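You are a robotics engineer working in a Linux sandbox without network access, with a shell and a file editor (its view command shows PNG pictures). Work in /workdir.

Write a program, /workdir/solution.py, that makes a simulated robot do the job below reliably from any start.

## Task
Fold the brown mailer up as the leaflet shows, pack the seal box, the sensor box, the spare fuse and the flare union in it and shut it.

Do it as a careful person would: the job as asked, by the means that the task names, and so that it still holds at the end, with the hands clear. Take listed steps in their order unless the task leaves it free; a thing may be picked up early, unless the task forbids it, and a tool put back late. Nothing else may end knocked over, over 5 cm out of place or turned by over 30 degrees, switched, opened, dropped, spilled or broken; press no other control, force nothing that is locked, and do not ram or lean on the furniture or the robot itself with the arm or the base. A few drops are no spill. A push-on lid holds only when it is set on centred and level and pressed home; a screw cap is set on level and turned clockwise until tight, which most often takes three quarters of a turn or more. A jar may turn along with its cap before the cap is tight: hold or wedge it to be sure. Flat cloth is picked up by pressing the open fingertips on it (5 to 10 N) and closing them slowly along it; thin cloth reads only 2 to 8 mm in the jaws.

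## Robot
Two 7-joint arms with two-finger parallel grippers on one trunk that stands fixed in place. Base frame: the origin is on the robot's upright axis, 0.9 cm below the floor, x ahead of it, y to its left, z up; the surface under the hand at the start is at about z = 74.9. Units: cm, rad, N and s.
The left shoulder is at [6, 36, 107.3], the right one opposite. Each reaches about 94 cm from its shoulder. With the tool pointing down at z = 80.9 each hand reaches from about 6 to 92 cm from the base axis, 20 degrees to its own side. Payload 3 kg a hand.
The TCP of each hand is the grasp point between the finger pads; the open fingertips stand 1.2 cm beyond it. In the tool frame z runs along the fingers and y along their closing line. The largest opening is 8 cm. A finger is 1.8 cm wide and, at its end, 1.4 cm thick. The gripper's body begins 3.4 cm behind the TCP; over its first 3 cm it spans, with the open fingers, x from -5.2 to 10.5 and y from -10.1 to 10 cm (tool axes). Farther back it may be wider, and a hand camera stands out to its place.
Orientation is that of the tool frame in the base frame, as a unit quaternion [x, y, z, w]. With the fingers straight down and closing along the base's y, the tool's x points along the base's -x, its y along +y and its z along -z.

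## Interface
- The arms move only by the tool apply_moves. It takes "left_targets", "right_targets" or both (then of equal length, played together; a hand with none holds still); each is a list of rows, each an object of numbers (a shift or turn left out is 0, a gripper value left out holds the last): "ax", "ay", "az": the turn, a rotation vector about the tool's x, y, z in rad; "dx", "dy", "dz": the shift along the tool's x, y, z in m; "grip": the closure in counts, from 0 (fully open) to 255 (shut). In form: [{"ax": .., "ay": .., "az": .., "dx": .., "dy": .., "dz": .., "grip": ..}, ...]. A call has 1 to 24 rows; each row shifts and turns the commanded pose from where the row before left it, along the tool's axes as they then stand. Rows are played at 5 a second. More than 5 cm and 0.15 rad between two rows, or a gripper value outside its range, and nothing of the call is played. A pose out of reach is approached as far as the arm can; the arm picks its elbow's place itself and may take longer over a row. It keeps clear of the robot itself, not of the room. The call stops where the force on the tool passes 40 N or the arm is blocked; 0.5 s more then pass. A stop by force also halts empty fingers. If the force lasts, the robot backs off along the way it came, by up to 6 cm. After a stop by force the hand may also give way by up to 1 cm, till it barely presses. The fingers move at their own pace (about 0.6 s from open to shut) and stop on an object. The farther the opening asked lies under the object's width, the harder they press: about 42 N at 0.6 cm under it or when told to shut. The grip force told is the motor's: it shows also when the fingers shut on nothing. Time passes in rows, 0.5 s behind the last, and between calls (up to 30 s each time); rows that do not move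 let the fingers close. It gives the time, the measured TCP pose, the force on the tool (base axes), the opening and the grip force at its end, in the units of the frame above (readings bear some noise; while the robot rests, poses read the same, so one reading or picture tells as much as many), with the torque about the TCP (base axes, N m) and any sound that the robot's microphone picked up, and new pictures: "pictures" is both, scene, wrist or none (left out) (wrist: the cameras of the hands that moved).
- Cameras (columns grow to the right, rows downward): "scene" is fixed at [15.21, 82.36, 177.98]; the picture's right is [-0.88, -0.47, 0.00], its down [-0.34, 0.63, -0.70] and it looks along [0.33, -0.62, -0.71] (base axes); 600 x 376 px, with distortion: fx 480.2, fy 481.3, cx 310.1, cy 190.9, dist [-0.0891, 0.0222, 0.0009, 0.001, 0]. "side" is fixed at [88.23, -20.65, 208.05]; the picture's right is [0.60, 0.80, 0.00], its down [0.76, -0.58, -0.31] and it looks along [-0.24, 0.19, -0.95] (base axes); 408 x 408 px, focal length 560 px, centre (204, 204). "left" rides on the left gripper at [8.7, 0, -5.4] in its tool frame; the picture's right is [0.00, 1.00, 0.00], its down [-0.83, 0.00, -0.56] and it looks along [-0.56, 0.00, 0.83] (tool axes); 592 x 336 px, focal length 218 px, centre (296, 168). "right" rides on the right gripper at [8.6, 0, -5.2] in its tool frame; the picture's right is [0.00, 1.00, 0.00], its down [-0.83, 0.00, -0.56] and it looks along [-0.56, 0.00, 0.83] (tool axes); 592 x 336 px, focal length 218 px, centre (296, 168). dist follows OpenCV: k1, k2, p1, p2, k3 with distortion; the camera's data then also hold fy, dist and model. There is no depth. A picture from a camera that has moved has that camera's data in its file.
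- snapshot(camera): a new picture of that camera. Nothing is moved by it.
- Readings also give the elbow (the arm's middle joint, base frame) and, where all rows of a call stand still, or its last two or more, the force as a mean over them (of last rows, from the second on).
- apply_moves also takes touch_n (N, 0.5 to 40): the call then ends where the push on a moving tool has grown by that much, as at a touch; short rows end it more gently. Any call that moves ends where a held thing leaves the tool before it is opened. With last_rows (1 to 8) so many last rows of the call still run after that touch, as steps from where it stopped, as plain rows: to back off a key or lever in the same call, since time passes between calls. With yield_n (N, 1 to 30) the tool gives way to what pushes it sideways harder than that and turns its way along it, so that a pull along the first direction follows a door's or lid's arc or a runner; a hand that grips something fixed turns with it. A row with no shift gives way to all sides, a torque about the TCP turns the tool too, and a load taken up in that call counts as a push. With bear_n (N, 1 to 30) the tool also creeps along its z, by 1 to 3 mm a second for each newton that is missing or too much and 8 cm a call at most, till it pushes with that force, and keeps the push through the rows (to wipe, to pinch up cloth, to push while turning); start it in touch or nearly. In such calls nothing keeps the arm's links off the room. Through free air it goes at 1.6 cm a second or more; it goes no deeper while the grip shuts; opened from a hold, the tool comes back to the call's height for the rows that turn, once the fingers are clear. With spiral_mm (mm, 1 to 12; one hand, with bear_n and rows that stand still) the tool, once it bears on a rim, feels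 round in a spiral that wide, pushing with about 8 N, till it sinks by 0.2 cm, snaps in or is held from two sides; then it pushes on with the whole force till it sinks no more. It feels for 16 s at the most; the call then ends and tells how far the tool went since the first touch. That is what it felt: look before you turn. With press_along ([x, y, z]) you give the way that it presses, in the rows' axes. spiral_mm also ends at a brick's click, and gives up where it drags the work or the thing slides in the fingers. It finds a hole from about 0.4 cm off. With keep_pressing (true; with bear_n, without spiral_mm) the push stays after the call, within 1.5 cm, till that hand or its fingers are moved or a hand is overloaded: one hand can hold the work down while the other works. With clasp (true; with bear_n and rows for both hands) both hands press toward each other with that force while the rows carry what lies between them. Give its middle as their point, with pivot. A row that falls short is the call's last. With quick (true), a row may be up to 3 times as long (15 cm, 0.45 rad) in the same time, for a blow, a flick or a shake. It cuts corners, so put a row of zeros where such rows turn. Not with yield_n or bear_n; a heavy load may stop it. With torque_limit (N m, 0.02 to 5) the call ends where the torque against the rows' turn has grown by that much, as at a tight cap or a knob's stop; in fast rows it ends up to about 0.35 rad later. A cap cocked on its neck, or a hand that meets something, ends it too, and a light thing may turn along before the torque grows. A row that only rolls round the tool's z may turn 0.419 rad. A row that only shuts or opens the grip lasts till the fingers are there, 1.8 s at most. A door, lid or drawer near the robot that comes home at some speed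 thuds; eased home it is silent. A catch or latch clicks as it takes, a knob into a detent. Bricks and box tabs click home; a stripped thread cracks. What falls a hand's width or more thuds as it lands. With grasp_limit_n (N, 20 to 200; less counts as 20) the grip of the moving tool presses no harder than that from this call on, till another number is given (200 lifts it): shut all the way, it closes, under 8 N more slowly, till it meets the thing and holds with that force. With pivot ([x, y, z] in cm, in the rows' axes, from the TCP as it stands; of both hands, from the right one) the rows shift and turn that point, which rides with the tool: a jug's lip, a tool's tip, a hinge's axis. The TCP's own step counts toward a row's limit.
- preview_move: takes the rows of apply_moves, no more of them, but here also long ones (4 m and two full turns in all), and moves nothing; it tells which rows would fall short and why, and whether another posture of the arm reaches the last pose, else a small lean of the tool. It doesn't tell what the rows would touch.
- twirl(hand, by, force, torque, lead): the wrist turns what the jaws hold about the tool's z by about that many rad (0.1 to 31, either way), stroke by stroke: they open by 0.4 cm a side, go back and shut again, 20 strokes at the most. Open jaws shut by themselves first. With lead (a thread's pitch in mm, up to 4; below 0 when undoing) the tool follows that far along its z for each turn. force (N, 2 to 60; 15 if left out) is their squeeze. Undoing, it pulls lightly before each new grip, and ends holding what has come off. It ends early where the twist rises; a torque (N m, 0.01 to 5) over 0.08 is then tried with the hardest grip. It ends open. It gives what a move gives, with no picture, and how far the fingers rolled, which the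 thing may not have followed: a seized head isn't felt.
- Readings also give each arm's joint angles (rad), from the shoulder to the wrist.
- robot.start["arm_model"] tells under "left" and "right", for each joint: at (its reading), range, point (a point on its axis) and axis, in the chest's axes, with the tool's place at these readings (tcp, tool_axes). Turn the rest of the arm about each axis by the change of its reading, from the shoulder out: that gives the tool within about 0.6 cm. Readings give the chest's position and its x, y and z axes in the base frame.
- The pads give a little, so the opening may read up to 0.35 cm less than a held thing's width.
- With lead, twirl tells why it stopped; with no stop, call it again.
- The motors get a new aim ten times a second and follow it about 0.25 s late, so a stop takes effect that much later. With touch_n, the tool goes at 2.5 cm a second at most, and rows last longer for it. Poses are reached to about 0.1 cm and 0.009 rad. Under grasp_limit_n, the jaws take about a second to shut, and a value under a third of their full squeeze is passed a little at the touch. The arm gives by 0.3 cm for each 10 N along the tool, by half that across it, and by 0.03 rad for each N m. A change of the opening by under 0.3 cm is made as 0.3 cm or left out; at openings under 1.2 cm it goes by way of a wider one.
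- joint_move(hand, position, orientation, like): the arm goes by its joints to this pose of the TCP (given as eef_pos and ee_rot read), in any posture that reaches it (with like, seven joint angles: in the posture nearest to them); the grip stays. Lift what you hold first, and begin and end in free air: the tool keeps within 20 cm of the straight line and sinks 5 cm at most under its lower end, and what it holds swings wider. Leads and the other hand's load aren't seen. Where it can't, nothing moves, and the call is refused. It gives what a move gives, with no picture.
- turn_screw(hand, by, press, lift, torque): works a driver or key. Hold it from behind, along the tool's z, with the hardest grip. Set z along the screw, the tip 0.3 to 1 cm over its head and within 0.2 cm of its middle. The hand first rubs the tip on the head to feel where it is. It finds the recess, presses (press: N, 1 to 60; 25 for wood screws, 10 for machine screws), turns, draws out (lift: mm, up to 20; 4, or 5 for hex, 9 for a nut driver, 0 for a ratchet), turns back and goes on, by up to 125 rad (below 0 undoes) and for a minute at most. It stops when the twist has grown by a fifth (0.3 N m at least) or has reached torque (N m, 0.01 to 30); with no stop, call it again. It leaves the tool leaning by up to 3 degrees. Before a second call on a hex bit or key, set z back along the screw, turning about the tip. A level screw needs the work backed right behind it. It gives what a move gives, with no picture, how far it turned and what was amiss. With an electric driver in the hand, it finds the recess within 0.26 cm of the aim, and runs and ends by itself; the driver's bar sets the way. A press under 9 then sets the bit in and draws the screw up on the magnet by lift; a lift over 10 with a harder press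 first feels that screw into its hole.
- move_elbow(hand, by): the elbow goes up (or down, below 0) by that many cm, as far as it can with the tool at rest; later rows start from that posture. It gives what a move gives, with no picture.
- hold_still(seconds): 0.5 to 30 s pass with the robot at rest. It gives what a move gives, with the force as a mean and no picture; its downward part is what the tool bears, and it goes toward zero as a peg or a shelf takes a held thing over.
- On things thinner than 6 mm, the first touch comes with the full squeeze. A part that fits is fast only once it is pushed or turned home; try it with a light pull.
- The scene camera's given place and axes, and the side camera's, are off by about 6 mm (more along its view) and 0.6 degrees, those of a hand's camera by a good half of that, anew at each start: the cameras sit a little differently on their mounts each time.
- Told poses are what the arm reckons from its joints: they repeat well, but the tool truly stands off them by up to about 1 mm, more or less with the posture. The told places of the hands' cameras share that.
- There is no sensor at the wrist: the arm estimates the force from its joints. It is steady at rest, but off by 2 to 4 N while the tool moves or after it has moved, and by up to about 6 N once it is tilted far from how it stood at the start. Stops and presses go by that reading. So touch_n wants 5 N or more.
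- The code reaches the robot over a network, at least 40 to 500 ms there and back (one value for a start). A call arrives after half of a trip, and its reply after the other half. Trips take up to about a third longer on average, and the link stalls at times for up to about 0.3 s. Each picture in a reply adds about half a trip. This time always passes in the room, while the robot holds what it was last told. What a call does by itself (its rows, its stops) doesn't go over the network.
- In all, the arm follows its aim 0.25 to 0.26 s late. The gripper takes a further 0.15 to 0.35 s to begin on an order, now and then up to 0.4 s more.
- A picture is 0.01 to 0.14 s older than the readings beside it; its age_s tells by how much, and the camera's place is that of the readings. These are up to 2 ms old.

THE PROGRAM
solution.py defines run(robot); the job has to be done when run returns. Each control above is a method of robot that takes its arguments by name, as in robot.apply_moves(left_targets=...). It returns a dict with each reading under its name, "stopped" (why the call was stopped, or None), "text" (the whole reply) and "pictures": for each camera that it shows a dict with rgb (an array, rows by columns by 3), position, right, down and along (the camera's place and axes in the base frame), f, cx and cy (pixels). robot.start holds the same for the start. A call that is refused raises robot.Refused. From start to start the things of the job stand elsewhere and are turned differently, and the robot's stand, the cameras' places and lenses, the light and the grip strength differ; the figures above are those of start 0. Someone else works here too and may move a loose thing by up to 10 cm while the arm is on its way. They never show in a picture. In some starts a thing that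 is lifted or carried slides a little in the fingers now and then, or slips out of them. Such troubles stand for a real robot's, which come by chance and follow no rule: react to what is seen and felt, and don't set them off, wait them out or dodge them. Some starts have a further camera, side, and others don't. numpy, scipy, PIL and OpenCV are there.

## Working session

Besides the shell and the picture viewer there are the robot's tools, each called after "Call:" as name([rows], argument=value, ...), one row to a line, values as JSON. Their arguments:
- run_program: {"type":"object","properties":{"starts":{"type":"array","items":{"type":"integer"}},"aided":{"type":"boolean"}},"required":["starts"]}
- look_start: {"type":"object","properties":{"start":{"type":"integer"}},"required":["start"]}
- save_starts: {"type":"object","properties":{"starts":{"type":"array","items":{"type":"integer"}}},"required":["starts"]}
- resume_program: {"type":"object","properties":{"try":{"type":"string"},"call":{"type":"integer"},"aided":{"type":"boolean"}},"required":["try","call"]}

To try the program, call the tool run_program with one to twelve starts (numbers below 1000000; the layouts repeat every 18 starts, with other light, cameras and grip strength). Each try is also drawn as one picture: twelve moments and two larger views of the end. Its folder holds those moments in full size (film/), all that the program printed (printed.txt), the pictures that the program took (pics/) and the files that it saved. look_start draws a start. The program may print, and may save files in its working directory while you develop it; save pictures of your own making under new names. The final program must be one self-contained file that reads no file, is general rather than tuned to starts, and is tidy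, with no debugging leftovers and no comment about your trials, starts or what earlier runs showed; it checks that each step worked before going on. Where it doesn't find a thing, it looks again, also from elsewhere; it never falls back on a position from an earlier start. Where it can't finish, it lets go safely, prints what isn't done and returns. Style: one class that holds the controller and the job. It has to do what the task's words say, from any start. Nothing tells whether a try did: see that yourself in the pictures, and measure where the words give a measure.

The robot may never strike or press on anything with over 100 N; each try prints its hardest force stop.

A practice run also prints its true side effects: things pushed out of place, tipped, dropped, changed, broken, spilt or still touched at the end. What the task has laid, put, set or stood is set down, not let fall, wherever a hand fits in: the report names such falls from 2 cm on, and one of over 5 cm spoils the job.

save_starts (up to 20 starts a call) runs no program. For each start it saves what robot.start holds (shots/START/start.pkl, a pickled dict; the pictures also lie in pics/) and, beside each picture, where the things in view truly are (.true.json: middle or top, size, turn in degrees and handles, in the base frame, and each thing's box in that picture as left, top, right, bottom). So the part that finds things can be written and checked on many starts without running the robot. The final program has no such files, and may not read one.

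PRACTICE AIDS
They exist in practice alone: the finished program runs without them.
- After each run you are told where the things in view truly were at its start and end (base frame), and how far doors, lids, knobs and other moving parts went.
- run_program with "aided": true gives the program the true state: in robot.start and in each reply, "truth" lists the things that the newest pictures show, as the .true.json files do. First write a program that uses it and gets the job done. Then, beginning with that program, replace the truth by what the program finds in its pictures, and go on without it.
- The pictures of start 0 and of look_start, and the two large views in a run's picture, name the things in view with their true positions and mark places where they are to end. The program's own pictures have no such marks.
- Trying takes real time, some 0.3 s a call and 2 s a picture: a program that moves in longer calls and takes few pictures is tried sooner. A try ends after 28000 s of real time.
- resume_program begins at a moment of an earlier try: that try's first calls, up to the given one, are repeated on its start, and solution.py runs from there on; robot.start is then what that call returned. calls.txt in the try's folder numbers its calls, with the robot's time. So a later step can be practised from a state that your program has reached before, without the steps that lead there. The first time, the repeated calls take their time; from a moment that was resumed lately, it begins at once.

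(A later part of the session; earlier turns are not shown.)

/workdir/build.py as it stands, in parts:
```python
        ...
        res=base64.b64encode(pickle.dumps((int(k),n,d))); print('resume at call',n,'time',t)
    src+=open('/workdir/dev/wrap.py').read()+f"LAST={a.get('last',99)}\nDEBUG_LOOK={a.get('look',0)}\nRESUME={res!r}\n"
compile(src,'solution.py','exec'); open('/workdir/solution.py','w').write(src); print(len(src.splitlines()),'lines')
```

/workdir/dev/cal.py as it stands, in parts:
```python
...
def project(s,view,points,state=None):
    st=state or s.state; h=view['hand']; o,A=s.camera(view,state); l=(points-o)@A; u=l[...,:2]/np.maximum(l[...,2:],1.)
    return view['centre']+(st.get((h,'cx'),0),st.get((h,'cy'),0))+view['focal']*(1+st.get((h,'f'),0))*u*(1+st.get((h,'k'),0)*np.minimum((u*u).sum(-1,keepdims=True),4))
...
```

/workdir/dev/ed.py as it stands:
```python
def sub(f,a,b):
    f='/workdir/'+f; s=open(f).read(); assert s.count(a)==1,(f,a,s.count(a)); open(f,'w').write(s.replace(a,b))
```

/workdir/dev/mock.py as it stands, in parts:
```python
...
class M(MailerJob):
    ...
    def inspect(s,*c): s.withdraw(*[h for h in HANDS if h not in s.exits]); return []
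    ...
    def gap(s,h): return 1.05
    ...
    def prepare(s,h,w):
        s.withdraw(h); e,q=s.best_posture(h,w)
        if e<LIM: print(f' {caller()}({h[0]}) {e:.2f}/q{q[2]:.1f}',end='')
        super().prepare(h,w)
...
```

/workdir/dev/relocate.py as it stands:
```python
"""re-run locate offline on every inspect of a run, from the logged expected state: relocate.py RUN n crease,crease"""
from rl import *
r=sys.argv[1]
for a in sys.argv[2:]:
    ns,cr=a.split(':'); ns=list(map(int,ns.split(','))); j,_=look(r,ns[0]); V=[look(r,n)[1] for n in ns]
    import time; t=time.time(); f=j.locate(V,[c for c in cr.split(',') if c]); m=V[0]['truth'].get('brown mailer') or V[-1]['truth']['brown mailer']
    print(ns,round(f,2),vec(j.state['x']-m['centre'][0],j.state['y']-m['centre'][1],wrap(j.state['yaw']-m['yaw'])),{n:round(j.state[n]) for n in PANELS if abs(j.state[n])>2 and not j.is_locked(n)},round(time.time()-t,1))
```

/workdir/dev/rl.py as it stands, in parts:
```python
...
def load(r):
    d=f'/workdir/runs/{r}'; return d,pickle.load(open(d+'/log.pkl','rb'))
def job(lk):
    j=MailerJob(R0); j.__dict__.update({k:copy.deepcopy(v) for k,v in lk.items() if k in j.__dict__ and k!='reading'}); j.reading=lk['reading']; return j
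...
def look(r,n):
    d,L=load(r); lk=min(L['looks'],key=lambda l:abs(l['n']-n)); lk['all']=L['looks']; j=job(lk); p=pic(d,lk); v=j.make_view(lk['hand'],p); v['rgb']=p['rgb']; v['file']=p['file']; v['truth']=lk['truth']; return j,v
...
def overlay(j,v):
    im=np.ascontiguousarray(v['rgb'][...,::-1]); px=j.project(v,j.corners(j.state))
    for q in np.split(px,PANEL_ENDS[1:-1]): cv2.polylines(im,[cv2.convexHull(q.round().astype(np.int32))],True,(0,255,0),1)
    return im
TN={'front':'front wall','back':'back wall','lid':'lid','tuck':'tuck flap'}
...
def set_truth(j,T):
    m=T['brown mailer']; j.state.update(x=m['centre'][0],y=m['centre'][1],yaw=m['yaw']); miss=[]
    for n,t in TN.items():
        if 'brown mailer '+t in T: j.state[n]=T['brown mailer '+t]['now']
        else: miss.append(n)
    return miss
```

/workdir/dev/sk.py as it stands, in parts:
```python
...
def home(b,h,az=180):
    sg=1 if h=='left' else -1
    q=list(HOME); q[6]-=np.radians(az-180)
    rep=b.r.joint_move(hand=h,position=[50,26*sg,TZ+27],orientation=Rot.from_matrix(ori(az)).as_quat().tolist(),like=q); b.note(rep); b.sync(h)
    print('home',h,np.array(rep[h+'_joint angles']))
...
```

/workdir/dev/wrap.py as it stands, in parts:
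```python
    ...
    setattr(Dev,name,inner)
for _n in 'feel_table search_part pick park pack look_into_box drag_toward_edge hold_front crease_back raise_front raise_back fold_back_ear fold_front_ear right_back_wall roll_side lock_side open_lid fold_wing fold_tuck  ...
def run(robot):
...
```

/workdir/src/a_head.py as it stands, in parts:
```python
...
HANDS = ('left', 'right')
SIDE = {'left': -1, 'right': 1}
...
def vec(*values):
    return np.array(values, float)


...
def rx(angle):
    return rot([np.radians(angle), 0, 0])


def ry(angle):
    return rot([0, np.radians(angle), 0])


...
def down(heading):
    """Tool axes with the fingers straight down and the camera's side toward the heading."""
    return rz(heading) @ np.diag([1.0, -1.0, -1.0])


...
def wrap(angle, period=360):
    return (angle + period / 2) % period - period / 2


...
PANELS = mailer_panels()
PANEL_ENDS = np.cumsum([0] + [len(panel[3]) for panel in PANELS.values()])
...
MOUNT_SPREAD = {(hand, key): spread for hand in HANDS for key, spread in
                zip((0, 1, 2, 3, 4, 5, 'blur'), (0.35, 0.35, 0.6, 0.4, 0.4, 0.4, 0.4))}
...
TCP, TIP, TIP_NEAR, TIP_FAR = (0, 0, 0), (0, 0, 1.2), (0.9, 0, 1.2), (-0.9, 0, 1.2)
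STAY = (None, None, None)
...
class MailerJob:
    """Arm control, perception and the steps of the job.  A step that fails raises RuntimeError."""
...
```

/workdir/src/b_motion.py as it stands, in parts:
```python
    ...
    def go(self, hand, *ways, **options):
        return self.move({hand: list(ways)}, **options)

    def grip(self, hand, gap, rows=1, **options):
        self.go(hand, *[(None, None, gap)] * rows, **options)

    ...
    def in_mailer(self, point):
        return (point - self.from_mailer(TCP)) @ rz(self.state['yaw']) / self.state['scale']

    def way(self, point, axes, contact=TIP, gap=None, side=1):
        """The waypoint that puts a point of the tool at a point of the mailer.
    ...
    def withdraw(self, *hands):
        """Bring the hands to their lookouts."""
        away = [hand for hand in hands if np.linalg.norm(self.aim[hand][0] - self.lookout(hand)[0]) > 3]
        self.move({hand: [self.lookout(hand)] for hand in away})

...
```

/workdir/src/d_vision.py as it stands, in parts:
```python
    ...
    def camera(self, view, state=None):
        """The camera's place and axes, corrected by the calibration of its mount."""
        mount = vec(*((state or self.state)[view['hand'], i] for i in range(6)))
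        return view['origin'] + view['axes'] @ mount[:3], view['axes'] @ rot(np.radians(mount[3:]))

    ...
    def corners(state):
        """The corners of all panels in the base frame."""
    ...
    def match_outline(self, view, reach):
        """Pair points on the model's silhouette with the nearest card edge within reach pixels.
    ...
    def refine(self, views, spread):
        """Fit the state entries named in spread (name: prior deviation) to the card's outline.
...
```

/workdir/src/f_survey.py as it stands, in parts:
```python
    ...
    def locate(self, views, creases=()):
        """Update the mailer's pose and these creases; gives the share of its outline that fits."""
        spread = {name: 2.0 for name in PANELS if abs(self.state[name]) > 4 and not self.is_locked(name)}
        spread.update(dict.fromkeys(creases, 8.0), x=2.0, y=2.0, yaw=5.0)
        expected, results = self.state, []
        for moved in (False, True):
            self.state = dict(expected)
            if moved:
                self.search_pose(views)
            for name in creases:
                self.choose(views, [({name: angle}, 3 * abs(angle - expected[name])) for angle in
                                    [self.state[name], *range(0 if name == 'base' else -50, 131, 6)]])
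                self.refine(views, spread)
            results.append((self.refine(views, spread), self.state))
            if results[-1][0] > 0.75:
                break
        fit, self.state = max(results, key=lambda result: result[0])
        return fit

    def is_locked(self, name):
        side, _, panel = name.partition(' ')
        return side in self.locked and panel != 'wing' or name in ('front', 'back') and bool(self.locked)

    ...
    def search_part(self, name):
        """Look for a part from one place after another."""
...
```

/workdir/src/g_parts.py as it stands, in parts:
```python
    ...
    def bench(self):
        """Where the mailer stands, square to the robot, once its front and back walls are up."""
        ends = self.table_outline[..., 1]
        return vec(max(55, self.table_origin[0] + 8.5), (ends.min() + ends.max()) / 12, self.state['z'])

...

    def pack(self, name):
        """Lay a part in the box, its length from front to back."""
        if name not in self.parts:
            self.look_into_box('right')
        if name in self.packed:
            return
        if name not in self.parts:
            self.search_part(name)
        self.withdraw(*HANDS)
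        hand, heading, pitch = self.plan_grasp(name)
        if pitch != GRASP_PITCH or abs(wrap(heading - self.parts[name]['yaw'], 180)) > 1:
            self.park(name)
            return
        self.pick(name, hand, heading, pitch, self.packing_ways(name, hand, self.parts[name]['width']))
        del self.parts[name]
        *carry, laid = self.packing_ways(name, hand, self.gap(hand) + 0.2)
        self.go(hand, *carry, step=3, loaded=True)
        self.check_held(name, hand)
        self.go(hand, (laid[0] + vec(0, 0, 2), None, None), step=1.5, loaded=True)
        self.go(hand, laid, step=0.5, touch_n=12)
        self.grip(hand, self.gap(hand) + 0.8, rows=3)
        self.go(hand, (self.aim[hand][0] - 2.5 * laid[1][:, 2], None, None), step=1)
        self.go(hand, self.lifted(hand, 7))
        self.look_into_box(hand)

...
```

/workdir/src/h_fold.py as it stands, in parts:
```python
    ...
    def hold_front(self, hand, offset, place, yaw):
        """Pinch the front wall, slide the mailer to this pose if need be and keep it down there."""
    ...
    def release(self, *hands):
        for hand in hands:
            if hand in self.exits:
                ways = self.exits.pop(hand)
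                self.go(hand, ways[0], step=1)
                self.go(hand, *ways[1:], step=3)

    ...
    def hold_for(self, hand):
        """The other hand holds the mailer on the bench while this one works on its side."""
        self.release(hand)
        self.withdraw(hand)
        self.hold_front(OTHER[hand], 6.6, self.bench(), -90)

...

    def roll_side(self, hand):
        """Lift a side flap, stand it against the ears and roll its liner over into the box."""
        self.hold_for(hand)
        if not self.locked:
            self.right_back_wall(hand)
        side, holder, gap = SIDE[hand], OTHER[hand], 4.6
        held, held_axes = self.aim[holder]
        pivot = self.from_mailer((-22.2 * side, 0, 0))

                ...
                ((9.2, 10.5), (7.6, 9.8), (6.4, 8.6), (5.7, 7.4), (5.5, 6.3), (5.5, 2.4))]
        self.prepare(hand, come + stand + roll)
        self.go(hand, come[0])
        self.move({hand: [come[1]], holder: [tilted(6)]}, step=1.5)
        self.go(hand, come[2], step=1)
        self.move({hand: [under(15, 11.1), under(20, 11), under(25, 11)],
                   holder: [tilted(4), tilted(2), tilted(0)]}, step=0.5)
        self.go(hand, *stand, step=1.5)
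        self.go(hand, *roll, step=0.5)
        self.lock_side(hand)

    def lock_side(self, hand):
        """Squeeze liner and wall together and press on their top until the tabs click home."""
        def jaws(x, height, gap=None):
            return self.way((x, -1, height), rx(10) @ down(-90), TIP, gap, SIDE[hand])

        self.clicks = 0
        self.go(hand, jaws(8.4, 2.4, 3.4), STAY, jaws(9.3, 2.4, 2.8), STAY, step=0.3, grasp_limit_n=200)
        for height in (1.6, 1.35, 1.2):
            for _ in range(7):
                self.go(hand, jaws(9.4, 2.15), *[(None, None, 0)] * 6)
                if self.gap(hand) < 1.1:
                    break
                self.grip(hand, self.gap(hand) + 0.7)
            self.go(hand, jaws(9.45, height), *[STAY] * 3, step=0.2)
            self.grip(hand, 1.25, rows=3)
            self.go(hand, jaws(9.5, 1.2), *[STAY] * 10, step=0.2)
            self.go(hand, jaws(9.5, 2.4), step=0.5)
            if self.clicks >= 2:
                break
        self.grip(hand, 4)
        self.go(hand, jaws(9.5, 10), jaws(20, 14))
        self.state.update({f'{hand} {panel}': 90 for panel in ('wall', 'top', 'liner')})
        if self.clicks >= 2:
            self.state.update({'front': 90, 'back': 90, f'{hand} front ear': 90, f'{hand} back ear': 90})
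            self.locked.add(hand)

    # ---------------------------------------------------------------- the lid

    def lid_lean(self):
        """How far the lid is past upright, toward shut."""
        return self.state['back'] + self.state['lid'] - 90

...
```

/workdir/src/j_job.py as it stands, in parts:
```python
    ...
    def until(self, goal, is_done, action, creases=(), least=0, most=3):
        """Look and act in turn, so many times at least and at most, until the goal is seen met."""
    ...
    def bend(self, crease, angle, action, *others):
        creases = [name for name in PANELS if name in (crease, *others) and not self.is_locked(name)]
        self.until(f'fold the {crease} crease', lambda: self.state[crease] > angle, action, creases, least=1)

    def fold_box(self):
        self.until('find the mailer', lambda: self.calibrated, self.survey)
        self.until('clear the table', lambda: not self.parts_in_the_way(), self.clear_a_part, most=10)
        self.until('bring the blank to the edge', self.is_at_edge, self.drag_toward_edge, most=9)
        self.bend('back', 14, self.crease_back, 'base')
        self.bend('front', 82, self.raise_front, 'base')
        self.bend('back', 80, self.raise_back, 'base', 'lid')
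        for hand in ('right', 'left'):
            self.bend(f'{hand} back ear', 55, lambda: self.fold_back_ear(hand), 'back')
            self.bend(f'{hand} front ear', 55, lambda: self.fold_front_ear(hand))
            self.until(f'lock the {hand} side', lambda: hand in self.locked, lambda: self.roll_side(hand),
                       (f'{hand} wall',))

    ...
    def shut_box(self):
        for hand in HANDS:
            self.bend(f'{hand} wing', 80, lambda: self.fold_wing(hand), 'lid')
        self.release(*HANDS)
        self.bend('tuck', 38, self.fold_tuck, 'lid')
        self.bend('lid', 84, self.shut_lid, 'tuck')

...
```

View /workdir/v/a.png

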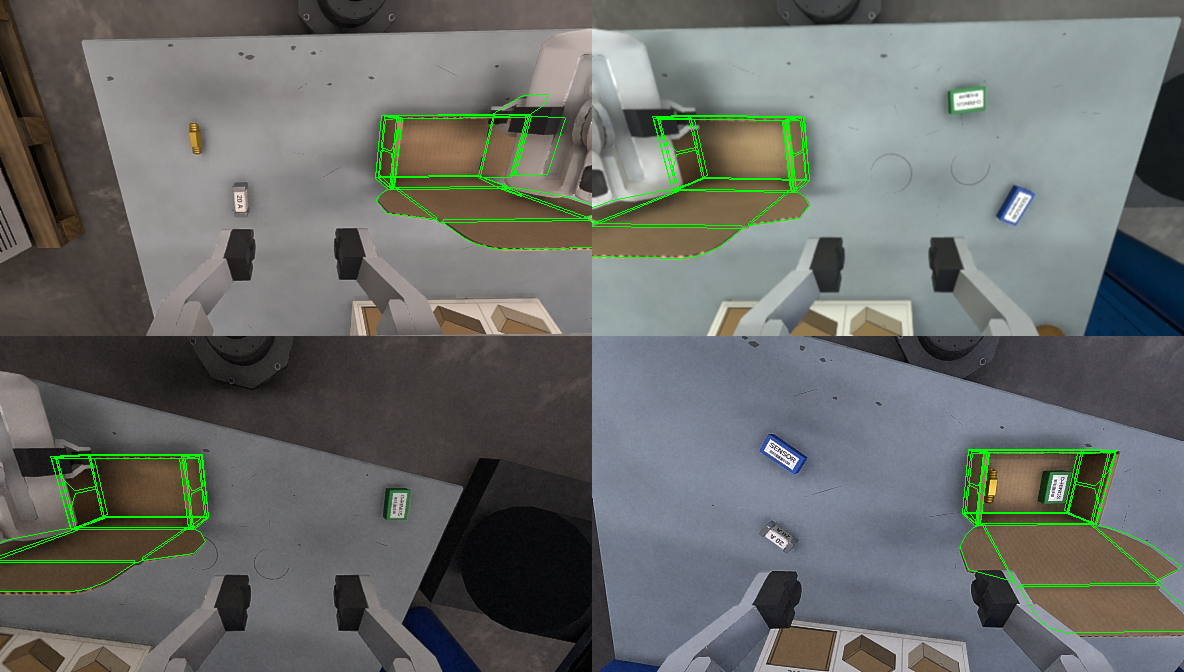

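```bash
cd /workdir/dev && python - <<'E'
from ed import sub
sub('src/f_survey.py',"""        spread = {name: 2.0 for name in PANELS if abs(self.state[name]) > 4 and not self.is_locked(name)}
""","""        heights = np.maximum.reduceat(self.corners(self.state)[:, 2], PANEL_ENDS[:-1]) - self.state['z']
        spread = {name: 2.0 for name, height in zip(PANELS, heights) if height > 1 and not self.is_locked(name)}
""")
E
python relocate.py 038_start2 230: 248: 284: 288:lid; python relocate.py 038_start8 198: 247: 259: 276,277: 382:lid 400:lid,tuck; grep -n "fit" ../runs/038_start8/log.txt | sed -n '30,60p' | cut -c1-220
```

```text
[230] 1.0 [-0.03  0.16  0.06] {'left front ear': -34, 'left back ear': -23} 0.1
[248] 0.98 [-0.06 -0.    0.07] {'left front ear': -34, 'left back ear': -23} 0.0
[284] 1.0 [-0.08  0.07  0.24] {} 0.1
[288] 0.99 [-0.06  0.11  0.31] {} 0.1
[198] 0.95 [-0.01  0.1  -0.1 ] {'left front ear': -34, 'left back ear': -26} 0.0
[247] 0.99 [-0.05 -0.02  0.21] {} 0.0
[259] 0.78 [ 0.06  0.69 -0.41] {'lid': -25} 0.0
[276, 277] 0.72 [-0.01 -0.02 -0.13] {'lid': -23} 0.7
[382] 0.78 [0.09 0.12 0.67] {'lid': -23, 'tuck': -4, 'left wing': 95, 'right wing': 93} 0.1
[400] 0.85 [0.09 0.06 0.04] {'lid': -27, 'tuck': 65, 'left wing': 95, 'right wing': 95} 0.2
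80:259 t537 fit 0.71 (55.3,-3.0,-89.9) err 0.06 0.04 0.01 0.1 tilt 0 l=-24/-20
84:277 t562 fit 0.71 (55.3,-2.7,-90.1) err -0.02 -0.02 0.01 -0.1 tilt 0 l=-23
86:279 t562 fit 0.70 (55.3,-2.7,-90.0) err -0.01 -0.01 0.01 -0.0 tilt 0 l=-23
90:297 t587 fit 0.70 (55.3,-2.7,-90.1) err -0.03 0.04 0.01 -0.1 tilt 0 l=-23/-20
92:299 t587 fit 0.72 (55.3,-2.7,-90.0) err -0.02 0.01 0.01 -0.0 tilt 0 l=-23/-20
96:317 t613 fit 0.72 (55.3,-2.6,-90.1) err -0.01 0.06 0.01 -0.1 tilt 0 l=-23/-20
98:319 t613 fit 0.71 (55.3,-2.6,-90.1) err 0.00 0.07 0.01 -0.1 tilt 0 l=-23/-20
102:337 t640 fit 0.71 (55.3,-2.6,-90.1) err -0.00 0.07 0.01 -0.1 tilt 0 l=-23/-20
104:339 t640 fit 0.71 (55.3,-2.6,-90.0) err -0.02 0.07 0.01 -0.0 tilt 0 l=-23/-20
106:347 t652 fit 0.81 (55.2,-2.5,-89.9) err -0.06 0.07 0.01 0.1 tilt 0 l=-23
109:356 t676 fit 0.85 (55.2,-2.5,-90.3) err -0.13 0.00 0.01 -0.3 tilt 0 l=-25 llw=96
111:357 t676 fit 0.83 (55.3,-2.5,-89.7) err -0.04 -0.02 0.01 0.3 tilt 0 l=-25 llw=96 rlw=3
113:368 t694 fit 0.92 (55.2,-2.4,-89.0) err 0.04 0.08 0.01 1.0 tilt 0 l=-24 llw=96 rlw=3
116:377 t718 fit 0.91 (55.3,-2.4,-88.7) err 0.03 0.09 0.01 0.3 tilt 0 l=-24 llw=95 rlw=93
118:382 t725 fit 0.77 (55.3,-2.4,-89.6) err 0.03 0.07 0.01 0.4 tilt 0 l=-22 tf=-8/-1 llw=95/95 rlw=95/95
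120:389 t733 fit 0.84 (55.4,-2.4,-89.3) err 0.07 0.07 0.01 0.7 tilt 0 l=-22/-20 tf=-8/-1 llw=95/95 rlw=95
122:400 t767 fit 0.85 (55.5,-2.5,-89.0) err 0.09 0.06 0.01 0.0 tilt 0 l=-27/-18 tf=65/53 llw=95/95 rlw=95
124:401 t767 fit 0.87 (55.5,-2.5,-89.1) err 0.09 0.09 0.01 -0.1 tilt 0 l=-28/-18 tf=71/53 llw=95/95 rlw=95
126:415 t804 fit 0.79 (55.4,-2.6,-89.6) err 0.09 0.03 0.01 0.4 tilt 0 l=80 tf=93 llw=90/95 rlw=90/95
128:422 t812 fit 0.90 (55.4,-2.5,-89.3) err 0.14 0.06 0.01 0.7 tilt 0 l=78/91 tf=94/88 llw=90/95 rlw=90
129:428 t828 fit 0.91 (55.7,-2.7,-88.2) err 0.02 0.03 0.01 -0.2 tilt 0 l=78/92 tf=93/88 llw=90/95 rlw=90
131:441 t861 fit 0.82 (55.7,-2.7,-88.0) err 0.13 0.04 0.01 -0.0 tilt 0 l=81 tf=92 llw=90/95 rlw=90/95
133:448 t869 fit 0.91 (55.7,-2.7,-88.0) err 0.14 0.05 0.01 0.0 tilt 0 l=79/92 tf=93/88 llw=90/95 rlw=90
134:454 t886 fit 0.90 (55.9,-2.7,-87.7) err 0.14 0.02 0.01 0.3 tilt 0 l=78/92 tf=93/88 llw=90/95 rlw=90
136:467 t918 fit 0.80 (55.8,-2.7,-87.7) err 0.05 0.11 0.01 0.3 tilt 0 l=81 tf=92 llw=90/95 rlw=90/95
```

```bash
cd /workdir/dev && python - <<'E'
from rl import *
ims=[]
for r,n,cr in (('038_start8',259,['lid']),('038_start8',277,[]),('038_start8',400,['lid','tuck']),('038_start8',422,['lid'])):
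    j,v=look(r,n); f=j.locate([v],cr); print(n,v['hand'],f,{k:round(float(j.state[k]),1) for k in ('back','lid','tuck','left wing','right wing')},{k[13:]:t.get('now') for k,t in v['truth'].items() if k[13:] in('back wall','lid','tuck flap','front wall')}); 
    im=overlay(j,v); w,nn,e,_=j.match_outline(v,5)
    for p in e: cv2.circle(im,tuple(p.round().astype(int)),1,(0,0,255),-1)
    x0=0 if v['hand']=='left' else 296
    ims.append(cv2.resize(im[80:330,x0:x0+296],None,fx=2,fy=2,interpolation=cv2.INTER_NEAREST))
cv2.imwrite('../v/a.png',np.vstack([np.hstack(ims[:2]),np.hstack(ims[2:])]))
E
```

```text
259 right 0.7721518987341772 {'back': 90.0, 'lid': -25.2, 'tuck': -0.7, 'left wing': -1.4, 'right wing': 0.1} {'tuck flap': -1.5, 'lid': -20.4}
277 right 0.7625570776255708 {'back': 90.0, 'lid': -24.5, 'tuck': -0.4, 'left wing': -0.9, 'right wing': 0.1} {'tuck flap': -1.5}
400 right 0.8505747126436781 {'back': 90.0, 'lid': -27.0, 'tuck': 65.4, 'left wing': 95.0, 'right wing': 94.5} {'tuck flap': 52.8, 'front wall': 89.8, 'back wall': 89.5, 'lid': -18.4}
422 right 0.9009009009009009 {'back': 90.0, 'lid': 78.3, 'tuck': 93.7, 'left wing': 89.9, 'right wing': 90.0} {'tuck flap': 88.1, 'front wall': 89.4, 'back wall': 91.0, 'lid': 91.4}
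```

View /workdir/v/a.png

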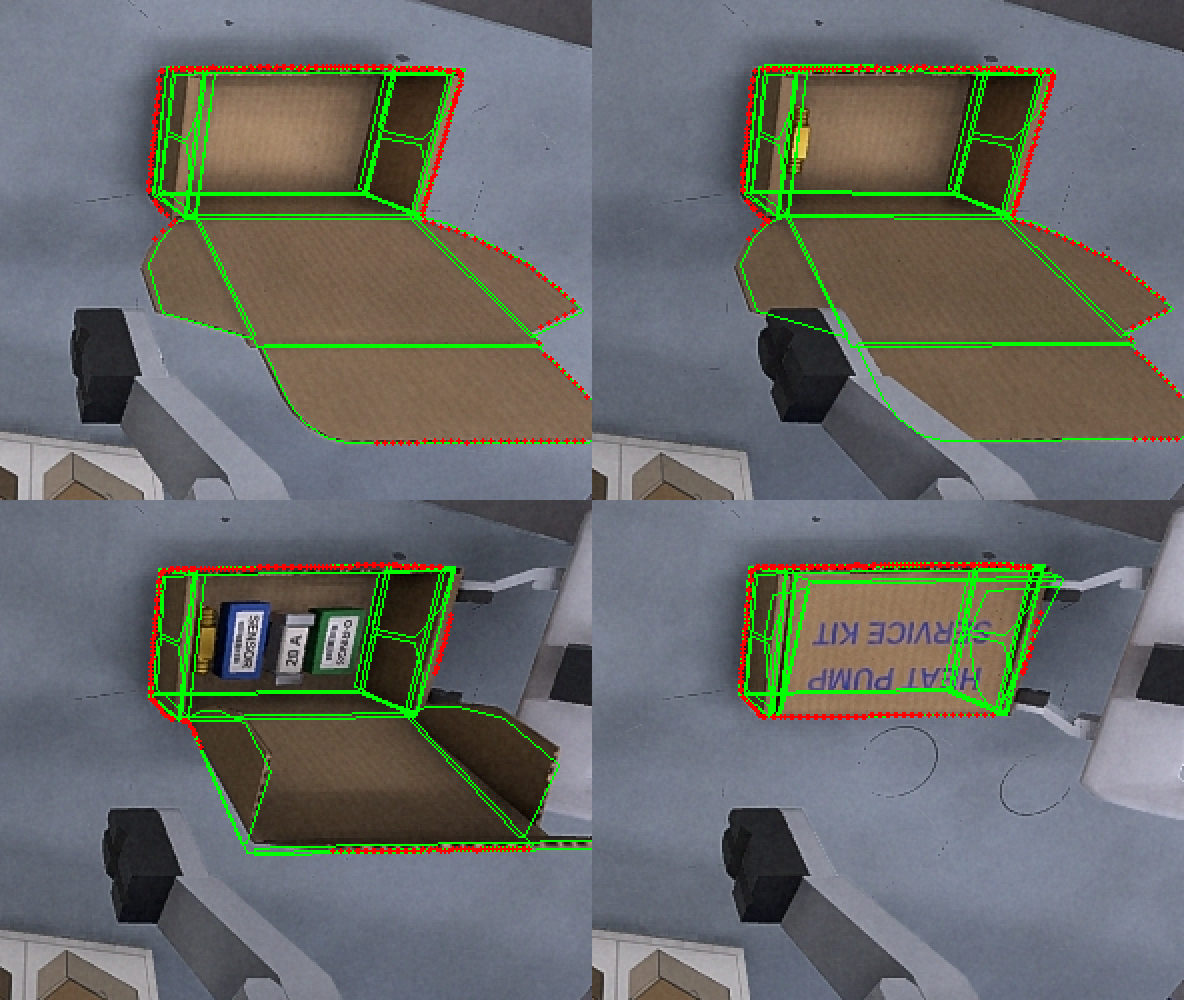

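```bash
cd /workdir/dev && python - <<'E'
from rl import *
r='038_start8'
d,L=load(r); ns=[l['n'] for l in L['looks'][:8]]; V=[look(r,n)[1] for n in ns]; j=job(L['looks'][9]); ims=[]
print(j.state['z'],V[0]['truth'].get('brown mailer'),j.state['scale'])
for v in V[:6]:
    im=overlay(j,v); w,nn,e,_=j.match_outline(v,3)
    for p in e: cv2.circle(im,tuple(p.round().astype(int)),1,(0,0,255),-1)
    res=((j.project(v,w@j.corners(j.state))-e)*nn).sum(1)+j.state[v['hand'],'blur']; print(v['hand'],len(res),res.mean().round(2),res.std().round(2))
    ims.append(im)
print([vec(*[j.state[h,k] for k in (0,1,2,3,4,5,'blur')]) for h in HANDS])
for i in range(4):
    j.refine(V[:6],{'x':3,'y':3,'yaw':8,**MOUNT_SPREAD}); print([vec(*[j.state[h,k] for k in (0,1,2,3,4,5,'blur')]) for h in HANDS])
cv2.imwrite('../v/a.png',np.vstack([np.hstack(ims[i:i+2]) for i in (0,2,4)]))
for n in (259,277,297,400):
    j,v=look(r,n); set_truth(j,v['truth']); f=j.refine([v],{k:s*3 for k,s in MOUNT_SPREAD.items() if k[1]!='blur'}|{'lid':1}); print(n,f,vec(*[j.state['right',k] for k in (0,1,2,3,4,5,'blur')]),j.state['lid'])
E
```

```text
74.65768854098947 {'name': 'brown mailer', 'centre': [60.7, -16.4, 74.8], 'size': [19.6, 11.3, 0.3], 'yaw': -119.0, 'tilt': 0, 'foot_top_z': [74.6, 74.9]} 1.00099661635964
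left 135 0.0 0.4
right 77 0.07 0.49
left 108 0.02 0.49
right 145 -0.07 0.41
left 152 -0.06 0.66
right 171 -0.05 0.63
[array([ 0.27, -0.09, -0.05,  0.63, -0.11, -0.11, -0.35]), array([-0.12,  0.07,  0.32, -0.15,  0.54,  0.08, -0.42])]
[array([ 0.28, -0.09, -0.05,  0.64, -0.11, -0.12, -0.36]), array([-0.14,  0.08,  0.32, -0.15,  0.57,  0.07, -0.42])]
[array([ 0.28, -0.09, -0.05,  0.64, -0.11, -0.13, -0.36]), array([-0.15,  0.08,  0.33, -0.15,  0.58,  0.07, -0.42])]
[array([ 0.28, -0.09, -0.05,  0.64, -0.11, -0.13, -0.36]), array([-0.15,  0.08,  0.33, -0.15,  0.58,  0.07, -0.42])]
[array([ 0.28, -0.09, -0.05,  0.64, -0.11, -0.13, -0.36]), array([-0.15,  0.08,  0.33, -0.15,  0.58,  0.07, -0.42])]
259 0.9391304347826087 [ 0.83 -0.65  0.04 -1.39 -0.98 -0.51 -0.42] -20.76667554708459
277 1.0 [-0.12  0.07  0.59 -0.31  0.67 -0.22 -0.42] -22.900548702250536
297 0.9339622641509434 [ 0.83 -0.52  0.1  -1.33 -0.88 -0.6  -0.42] -20.63115279004875
400 0.9704142011834319 [ 0.06 -0.48  0.46 -0.75  0.33  0.06 -0.42] -18.41012150912559
```

View /workdir/v/a.png

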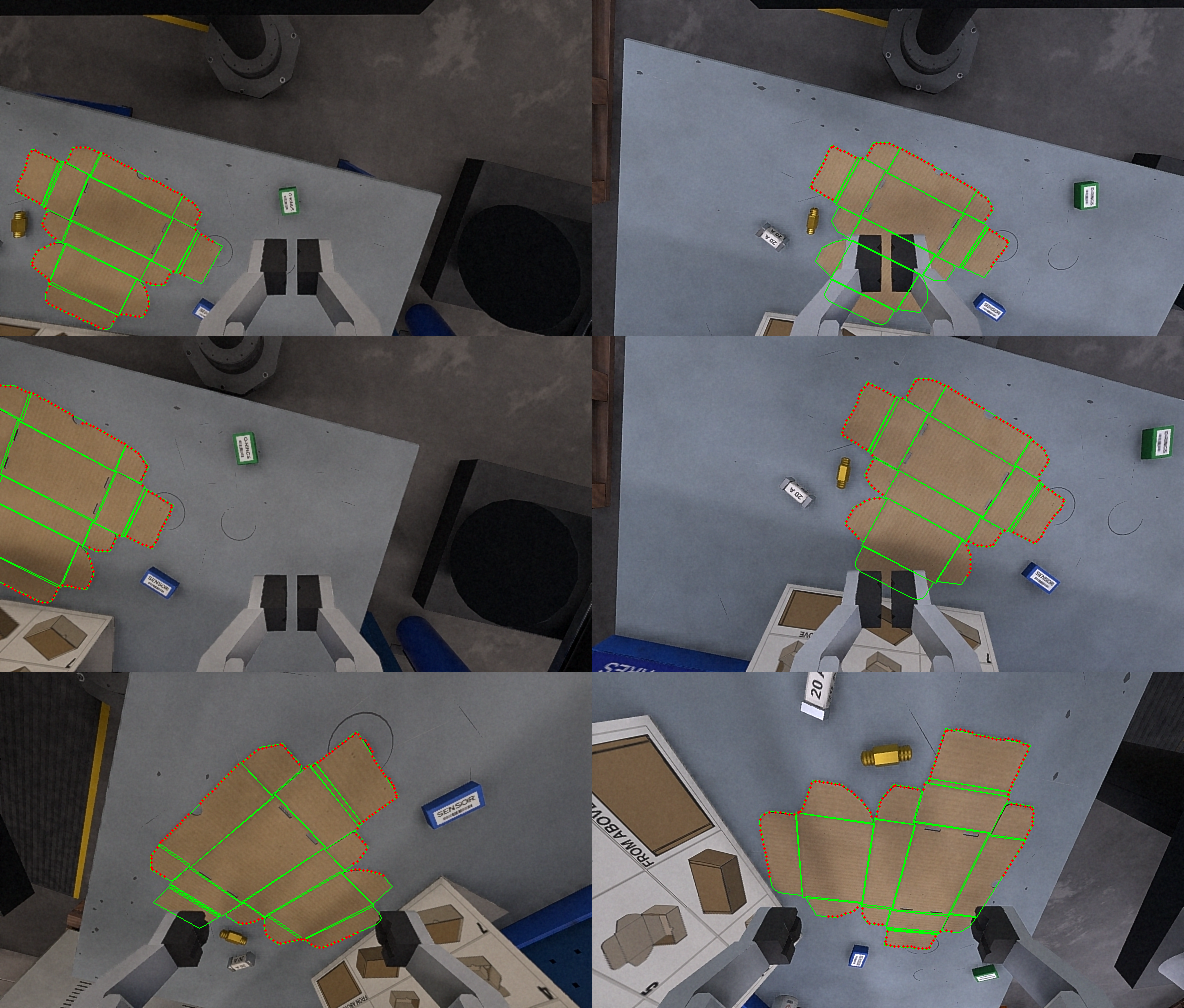

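```bash
cd /workdir/dev && cat > bundle.py <<'E'
from rl import *
def project(s,view,points,state=None):
    st=state or s.state; h=view['hand']; o,A=s.camera(view,state); l=(points-o)@A; u=l[...,:2]/np.maximum(l[...,2:],1.)
    return view['centre']+(st.get((h,'cx'),0),st.get((h,'cy'),0))+view['focal']*(1+st.get((h,'f'),0))*u*(1+st.get((h,'k'),0)*np.minimum((u*u).sum(-1,keepdims=True),4))
MailerJob.project=project
for r in sys.argv[1:]:
  d,L=load(r)
  for h in HANDS:
    ns=[l['n'] for l in L['looks'][8:] if l['hand']==h and (not l['stack'] or l['stack'][-1] in('hold_front','look_into_box'))][:36]
    base=[look(r,n) for n in ns[::2]]; j0=job(L['looks'][9]); sv=[look(r,l['n'])[1] for l in L['looks'][:6] if l['hand']==h]
    G=[(j0,sv,dict(x=2,y=2,yaw=5))]
    for j,v in base:
        if j.locate([v],[])>.7:
            hs=np.maximum.reduceat(j.corners(j.state)[:,2],PANEL_ENDS[:-1])-j.state['z']
            G.append((j,[v],dict({n:2. for n,z in zip(PANELS,hs) if z>1 and not j.is_locked(n)},x=2,y=2,yaw=5)))
    S0=[dict(g[0].state) for g in G]
    print(r,h,len(G),'survey',vec(*[j0.state[h,k] for k in (0,1,2,3,4,5,'blur')]))
    for extra in ({},{'f':.03},{'f':.03,'k':.03},{'f':.03,'k':.03,'cx':5,'cy':5}):
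        sh={k:v for k,v in MOUNT_SPREAD.items() if k[0]==h}|{(h,k):v for k,v in extra.items()}
        for g,s0 in zip(G,S0): g[0].state=dict(s0)|{(h,k):0. for k in extra}
        for reach in (6,5,4,3,3):
            N=len(sh)+sum(len(g[2]) for g in G); H=np.eye(N); b=np.zeros(N); b[:len(sh)]=[j0.state[k]/s for k,s in sh.items()]; o=len(sh); R=[]; tried=0
            for j,V,sp in G:
                M=[j.match_outline(v,reach) for v in V]; tried+=sum(m[3] for m in M)
                f=lambda st:np.concatenate([((j.project(v,w@j.corners(st),st)-e)*n).sum(1)+st[h,'blur'] for v,(w,n,e,_) in zip(V,M)])
                m=f(j.state); J=np.array([f({**j.state,k:j.state[k]+.01*s})-m for k,s in (sh|sp).items()])/.01; t=.5/(1+(m/(.25*reach))**2); R+=list(m)
                ix=np.r_[:len(sh),o:o+len(sp)]; o+=len(sp); H[np.ix_(ix,ix)]+=J*t@J.T; b[ix]+=J*t@m
            x=-np.linalg.solve(H,b); o=len(sh)
            for j,V,sp in G:
                for (k,s),c in zip((sh|sp).items(),np.r_[x[:len(sh)],x[o:o+len(sp)]]): j.state[k]+=s*c
                o+=len(sp)
        R=abs(np.array(R)); print('   ',round((R<1.5).sum()/tried,3),np.median(R).round(3),vec(*[j0.state[h,k] for k in (0,1,2,3,4,5,'blur')]),vec(*[j0.state[h,k]*(100 if k in 'fk' else 1) for k in extra]))
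E
python bundle.py 038_start8 038_start2
```

```text
038_start8 left 17 survey [ 0.27 -0.09 -0.05  0.63 -0.11 -0.11 -0.35]
    0.868 0.386 [-0.1  -0.11  0.18  0.36 -0.13  0.52 -0.17] []
    0.876 0.394 [-0.13 -0.04  0.36  0.47 -0.02  0.48 -0.14] [-0.76]
    0.877 0.386 [-0.26 -0.08  0.49  0.5   0.22  0.42 -0.12] [-1.14 -0.31]
    0.9 0.394 [ 0.16 -0.23  0.34  0.38  0.54  0.18 -0.17] [-0.73 -0.56  3.25 -0.02]
038_start8 right 15 survey [-0.12  0.07  0.32 -0.15  0.54  0.08 -0.42]
    0.895 0.431 [ 0.1  -0.28  0.27 -0.54  0.15  0.23 -0.19] []
    0.903 0.441 [ 0.16 -0.22  0.49 -0.46  0.12  0.19 -0.15] [-0.72]
    0.904 0.438 [-0.02 -0.18  0.25 -0.43  0.35  0.25 -0.16] [-0.19  0.61]
    0.911 0.442 [-0.04 -0.01  0.29 -0.51  0.25  0.28 -0.14] [-0.43  0.54 -0.81  1.24]
038_start2 left 19 survey [ 0.17 -0.4   0.02 -0.37 -0.08 -0.06 -0.66]
    0.939 0.322 [ 0.11 -0.17  0.07 -0.15 -0.13  0.3  -0.63] []
    0.938 0.326 [ 0.06 -0.13  0.2  -0.1  -0.09  0.31 -0.61] [-0.45]
    0.939 0.334 [ 0.14 -0.1   0.13 -0.08 -0.19  0.31 -0.6 ] [-0.26  0.17]
    0.94 0.33 [ 0.11  0.03  0.25 -0.18 -0.08  0.23 -0.6 ] [-0.74  0.1   0.51  1.32]
038_start2 right 19 survey [ 0.07 -0.11 -0.74 -0.02  0.32  0.24 -0.65]
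    0.927 0.362 [-0.03 -0.09 -0.54 -0.12  0.61  0.01 -0.45] []
    0.927 0.359 [-0.   -0.06 -0.41 -0.07  0.54  0.06 -0.43] [-0.51]
    0.928 0.358 [ 0.09 -0.1  -0.34 -0.11  0.4   0.07 -0.43] [-0.71 -0.18]
    0.927 0.364 [ 0.03  0.   -0.31 -0.13  0.24  0.09 -0.44] [-0.86 -0.34 -1.08  0.64]
```

```bash
cd /workdir/dev && cat > ev.py <<'E'
from rl import *
import re
def free(j):
    hs=np.maximum.reduceat(j.corners(j.state)[:,2],PANEL_ENDS[:-1])-j.state['z']
    return {n:2. for n,z in zip(PANELS,hs) if z>1 and not j.is_locked(n)}
P=dict(x=2.,y=2.,yaw=5.)
VAR={'old':lambda j:{n:2. for n in PANELS if abs(j.state[n])>4 and not j.is_locked(n)}|P,
 'new':lambda j:free(j)|P,
 'wob.15':lambda j:free(j)|P|{k:s*.15 for k,s in MOUNT_SPREAD.items()},
 'wob.3':lambda j:free(j)|P|{k:s*.3 for k,s in MOUNT_SPREAD.items()},
 'keep.1':lambda j:free(j)|P|{k:s*.1 for k,s in MOUNT_SPREAD.items()},
 'keep.2':lambda j:free(j)|P|{k:s*.2 for k,s in MOUNT_SPREAD.items()}}
out={k:[] for k in VAR}
for r in sys.argv[1:]:
    d,L=load(r); fits=[int(l.split()[0]) for l in open(d+'/log.txt') if l.split()[2]=='fit']; ns=[l['n'] for l in L['looks']]; kept={}
    for n in fits:
        i=ns.index(n)
        if i+1>=len(ns): continue
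        V=[look(r,m)[1] for m in (n-1,n) if m in ns]; T={}
        for v in V: T|=v['truth']
        m=T.get('brown mailer')
        if not m or m['tilt']>1: continue
        for k,f in VAR.items():
            j=job(L['looks'][i]); set_truth(j,T); j.state|={c:L['looks'][i+1]['state'][c] for c,t in TN.items() if 'brown mailer '+t not in T and abs(L['looks'][i+1]['state'][c]-j.state[c])<12}; j.state|=kept.get(k,{})
            fit=j.refine(V,f(j))
            if k[:4]=='keep' and fit>.75: kept[k]={q:j.state[q] for q in MOUNT_SPREAD}
            if j.state['back']>60: out[k].append((fit,j.state['x']-m['centre'][0],j.state['y']-m['centre'][1],wrap(j.state['yaw']-m['yaw']),j.state['lid']-T['brown mailer lid']['now'] if 'brown mailer lid' in T else 0))
for k,a in out.items():
    a=np.array(a); print(k,len(a),'fit',np.percentile(a[:,0],(5,50)),'mean',a[:,1:].mean(0),'p50',np.median(abs(a[:,1:]),0),'p95',np.percentile(abs(a[:,1:]),95,axis=0),'max',abs(a[:,1:]).max(0))
E
time python ev.py 036_start3 037_start0 037_start5 038_start2 038_start8 038_start16
```

```text
old 206 fit [0.65 0.95] mean [-0.09  0.03 -0.02 -0.01] p50 [0.11 0.05 0.28 0.  ] p95 [0.29 0.15 1.01 3.06] max [0.97 0.38 3.37 6.16]
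new 206 fit [0.79 0.97] mean [-0.07  0.03  0.03  0.08] p50 [0.07 0.04 0.23 0.4 ] p95 [0.21 0.14 0.76 2.73] max [0.95 0.36 4.02 4.03]
wob.15 206 fit [0.85 0.98] mean [-0.07  0.03  0.03  0.11] p50 [0.07 0.04 0.25 0.41] p95 [0.22 0.14 0.69 3.15] max [0.96 0.33 3.96 3.76]
wob.3 206 fit [0.87 0.98] mean [-0.07  0.03  0.03  0.13] p50 [0.07 0.04 0.25 0.39] p95 [0.23 0.15 0.68 2.97] max [0.99 0.27 3.84 3.36]
keep.1 206 fit [0.87 0.98] mean [-0.08  0.04  0.03  0.14] p50 [0.07 0.04 0.25 0.42] p95 [0.23 0.13 0.66 3.09] max [0.98 0.37 4.13 4.48]
keep.2 206 fit [0.88 0.98] mean [-0.12  0.05  0.06  0.18] p50 [0.1  0.05 0.24 0.42] p95 [0.35 0.18 0.65 2.88] max [1.   0.36 4.14 4.2 ]
real	3m2.463s
user	2m56.982s
sys	0m0.717s
```

```bash
cd /workdir/dev && python - <<'E'
from ed import sub
import re
s=open('../src/h_fold.py').read()
a=s.index("    def lock_side(self, hand):"); b=s.index("    # ---------------------------------------------------------------- the lid")
s=s[:a]+'''    def gather_side(self, hand):
        """Stand up a side that has sprung half open, the outer finger low, and push its liner down."""
        self.hold_for(hand)
        ways = [self.way((x, -1, z), ry(roll) @ rx(10) @ down(-90), (0, -2.3, 1.2), 4.6, SIDE[hand])
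                for x, z, roll in ((23, 9, 40), (19, 3.6, 40), (10.15, 4.3, 40), (10.1, 4.3, 20), (10.1, 4.3, 0),
                                   (10.1, 2.4, 0))]
        self.prepare(hand, ways)
        self.go(hand, ways[0])
        self.go(hand, *ways[1:], step=0.5, turn=0.06)

    def lock_side(self, hand):
        """Squeeze liner and wall together, then press on their top until the tabs click home.

        For the press the jaws are loose, and the inner one leads the tabs outward to their slots.
        """
        def jaws(x, height, gap=None):
            return self.way((x, -1, height), rx(10) @ down(-90), TIP, gap, SIDE[hand])

        if self.state[f'{hand} wall'] > 30 and self.state[f'{hand} top'] > 20:
            self.gather_side(hand)
        else:
            self.roll_side(hand)
        self.go(hand, jaws(8.4, 2.4, 3.4), STAY, jaws(9.3, 2.4, 2.8), STAY, step=0.3, grasp_limit_n=200)
        for x, height in ((9.8, 1.2), (10.0, 1.1), (9.6, 1.0), (9.85, 0.9)):
            for _ in range(7):
                self.go(hand, jaws(9.45, 2.4), *[(None, None, 0)] * 6, touch_n=38)
                if self.gap(hand) < 1.1:
                    break
                self.grip(hand, self.gap(hand) + 0.7)
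            if self.gap(hand) < 0.5:
                self.expect_side(hand, 10, 0, 0)
                raise RuntimeError('the side flap is not between the fingers')
            self.grip(hand, 1.25, rows=3)
            self.go(hand, jaws(x, 2.4), jaws(x, height), *[STAY] * 8, step=0.15, touch_n=38)
            self.go(hand, jaws(9.5, 2.4), step=0.5)
            if self.clicks >= 2:
                self.clicks = 0
                self.locked.add(hand)
                self.expect_side(hand, 90, 90, 90)
                self.state.update({'front': 90, 'back': 90, f'{hand} front ear': 90, f'{hand} back ear': 90})
                break
        self.grip(hand, 4)
        self.go(hand, jaws(9.5, 10), jaws(20, 14))

'''+s[b:]
open('../src/h_fold.py','w').write(s)
sub('src/h_fold.py',"""        self.go(hand, *roll, step=0.5)
        self.lock_side(hand)
""","""        self.expect_side(hand, 60, 50, 70)
        self.go(hand, *roll, step=0.5)
""")
sub('src/h_fold.py',"""    def roll_side(self, hand):""","""    def expect_side(self, hand, wall, top, liner):
        self.state.update({f'{hand} wall': wall, f'{hand} top': top, f'{hand} liner': liner})

    def roll_side(self, hand):""")
sub('src/j_job.py',"lambda: self.roll_side(hand)","lambda: self.lock_side(hand)")
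open('../src/h_fold.py','a').write('''
    def is_shut(self):
        """Seen low from the side, a lid that has not stayed down stands out against the table."""
        if self.lid_lean() < 65:
            return False
        self.go('right', self.way((14, -2, 17), ry(22) @ down(0), TCP, 8))
        self.locate(self.look('right'), ('lid',))
        self.withdraw('right')
        return self.lid_lean() > 84
''')
sub('src/j_job.py',"        self.bend('lid', 84, self.shut_lid, 'tuck')","        self.until('shut the lid', self.is_shut, self.shut_lid, ('lid', 'tuck'))")
sub('src/g_parts.py',"""    def pack(self, name):""","""    def make_room(self, name):
        \"\"\"Slide the box aside if a part lies too near it for the width of a hand.\"\"\"
        place, part = self.bench(), self.parts[name]['at']
        hand = 'left' if self.in_mailer(part)[0] > 0 else 'right'
        place[1] += np.clip(part[1] - 26 * SIDE[hand] - place[1], -13, 13)
        if abs(self.in_mailer(part)[0]) < 23 and abs(self.in_mailer(place)[0]) > 2:
            self.withdraw(*HANDS)
            self.hold_front(hand, 1.3, place, -90)
            self.release(hand)
            self.inspect()

    def pack(self, name):""")
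sub('src/g_parts.py',"""            self.search_part(name)
        self.withdraw(*HANDS)
        hand, heading""","""            self.search_part(name)
        self.make_room(name)
        self.withdraw(*HANDS)
        hand, heading""")
sub('dev/wrap.py',"roll_side lock_side open_lid","roll_side gather_side make_room lock_side open_lid")
E
cat mock.py | head -60; cd ..; python build.py look=1
```

```text
import glob,pickle,sys,inspect,time
exec(''.join(open(f).read() for f in sorted(glob.glob('/workdir/src/*.py'))))
from lay import truth
np.set_printoptions(precision=2,suppress=True,linewidth=200)
class Fake:
    class Refused(Exception): pass
    def __init__(s,i): s.start=pickle.load(open(f'/workdir/shots/{i}/start.pkl','rb')); s.rep=dict(s.start); s.t=0
    def set(s,h):
        p,R=s.j.aim[h]; s.rep[h+'_eef_pos']=p+(0,0,.3); s.rep[h+'_ee_rot']=Rotation.from_matrix(R).as_quat(); s.rep.update(text='click click',stopped=None); return dict(s.rep)
    def apply_moves(s,**k):
        tr={}
        for h in HANDS:
            q=vec(*s.rep[h+'_joint angles']); p,R=s.cmd[h]; tr[h]=[links(s.j,h,q)]
            for r in k.get(h+'_targets',[]):
                d=vec(r['dx'],r['dy'],r['dz']); a=vec(r['ax'],r['ay'],r['az']); assert np.linalg.norm(d)<.05 and np.linalg.norm(a)<.15
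                p=p+R@d*100; R=R@rot(a); q,m,_,_=s.j.inverse(h,q,p,R,8)
                if m>.02: s.miss.add((h[0],caller()))
                tr[h].append(links(s.j,h,q))
            s.cmd[h]=p,R; s.rep[h+'_joint angles']=q; rep=s.set(h); assert np.allclose(p,s.j.aim[h][0],atol=.01)
        d=min(np.linalg.norm(tr['left'][min(i,len(tr['left'])-1)][:,None]-tr['right'][min(i,len(tr['right'])-1)],axis=2).min() for i in range(max(map(len,tr.values()))))
        if d<19: s.close[caller()]=min(round(float(d),1),s.close.get(caller(),99))
        s.t+=.2*max(len(k.get(h+'_targets',[])) for h in HANDS)+.8
        return rep
    def joint_move(s,hand,like,**k): s.rep[hand+'_joint angles']=like; s.t+=2; return s.set(hand)
    def hold_still(s,seconds): s.t+=seconds; return s.rep
def links(j,h,q):
    t,R,P,_=j.forward(h,q); return np.vstack([np.linspace(P[3],P[5],16),np.linspace(P[5],t-20.7*R[:,2],4),np.linspace(t-20.7*R[:,2],t-10*R[:,2],5)])
def caller(): return [f.function for f in inspect.stack(0) if f.function not in ('caller','apply_moves','move','go','grip','prepare','withdraw','press')][0]
class M(MailerJob):
    def survey(s):
        T=truth(s.i); m=T['brown mailer']; s.state.update(x=m['centre'][0],y=m['centre'][1],z=m['foot_top_z'][0],yaw=m['yaw']); s.calibrated=True
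        for r in pickle.load(open(f'../runs/035_start{s.i}/log.pkl','rb')):
            for t in r.get('truth') or []: T[t['name']]=t
        e,s.table_yaw,u0,u1=TAB[s.i]; s.table_origin=vec(e,0,0); s.table_outline=cv2.convexHull(np.float32([s.from_table(u,v)[:2] for u in (u0,u1) for v in (0,70)]))
        s.parts={n:dict(at=vec(*T[n]['centre'][:2],s.state['z']),yaw=T[n]['yaw'],length=T[n]['size'][0],width=T[n]['size'][1]) for n in PARTS}; s.real=dict(s.parts)
    def inspect(s,*c): s.withdraw(*[h for h in HANDS if h not in s.exits]); return []
    def look(s,*h): return []
    def confirm(s,*h): pass
    def note_parts(s,v): s.parts.update({n:dict(p) for n,p in s.real.items() if n not in s.packed})
    def gap(s,h): return 1.05
    def parking_place(s,n,h):
        p=super().parking_place(n,h); s.next=p; return p
    def plan_grasp(s,n):
        r=super().plan_grasp(n); print(f" [{n[:4]} {s.parts[n]['at'][0]:.0f},{s.parts[n]['at'][1]:.0f} {r[0][0]} {r[1]:.0f} p{r[2]}]",end=''); return r
    def park(s,n):
        super().park(n); s.real[n]=dict(s.real[n],at=s.next,yaw=0)
    def look_into_box(s,h):
        for n in PARTS:
            if n not in s.parts: s.packed[n]={'fl':(5,7.2),'se':(-7.2,-3) if n[2]=='a' else (1,4.7),'sp':(-2,0)}[n[:2]]
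    def drag_toward_edge(s):
        return super().drag_toward_edge()
        p=s.edge_place(TURNING_PLACE)-rz(yaw)@BLANK_MIDDLE if abs(turn)>25 else s.edge_pose()[0]; s.state.update(x=p[0],y=p[1],yaw=yaw)
    def prepare(s,h,w):
        s.withdraw(h); e,q=s.best_posture(h,w)
        if e<LIM: print(f' {caller()}({h[0]}) {e:.2f}/q{q[2]:.1f}',end='')
        super().prepare(h,w)
TAB={0:(30.9,-97,-63,66),1:(34.2,-90,-66,63),2:(36.2,-89,-71,58),4:(39.9,-101,-62,67),5:(49.1,-99,-61,69),6:(40.3,-87,-79,50),8:(42.1,-103.7,-55,74),9:(40.6,-96,-74,55),10:(39,-99.8,-70,60),13:(36.6,-85,-72,57),16:(39.4,-78.6,-84,44),17:(42.3,-80.5,-82,48)}
LIM=float(sys.argv[1])
for i in map(int,sys.argv[2:]) if sys.argv[2:] else TAB:
    f=Fake(i); j=M(f); j.i=i; f.j=j; f.cmd=dict(j.aim); f.miss=set(); f.close={}; print(i,end=':'); t0=time.time(); j.run(); print('   miss',f.miss,f.close,'sim',round(f.t),'cpu',round(time.time()-t0))
1531 lines
```

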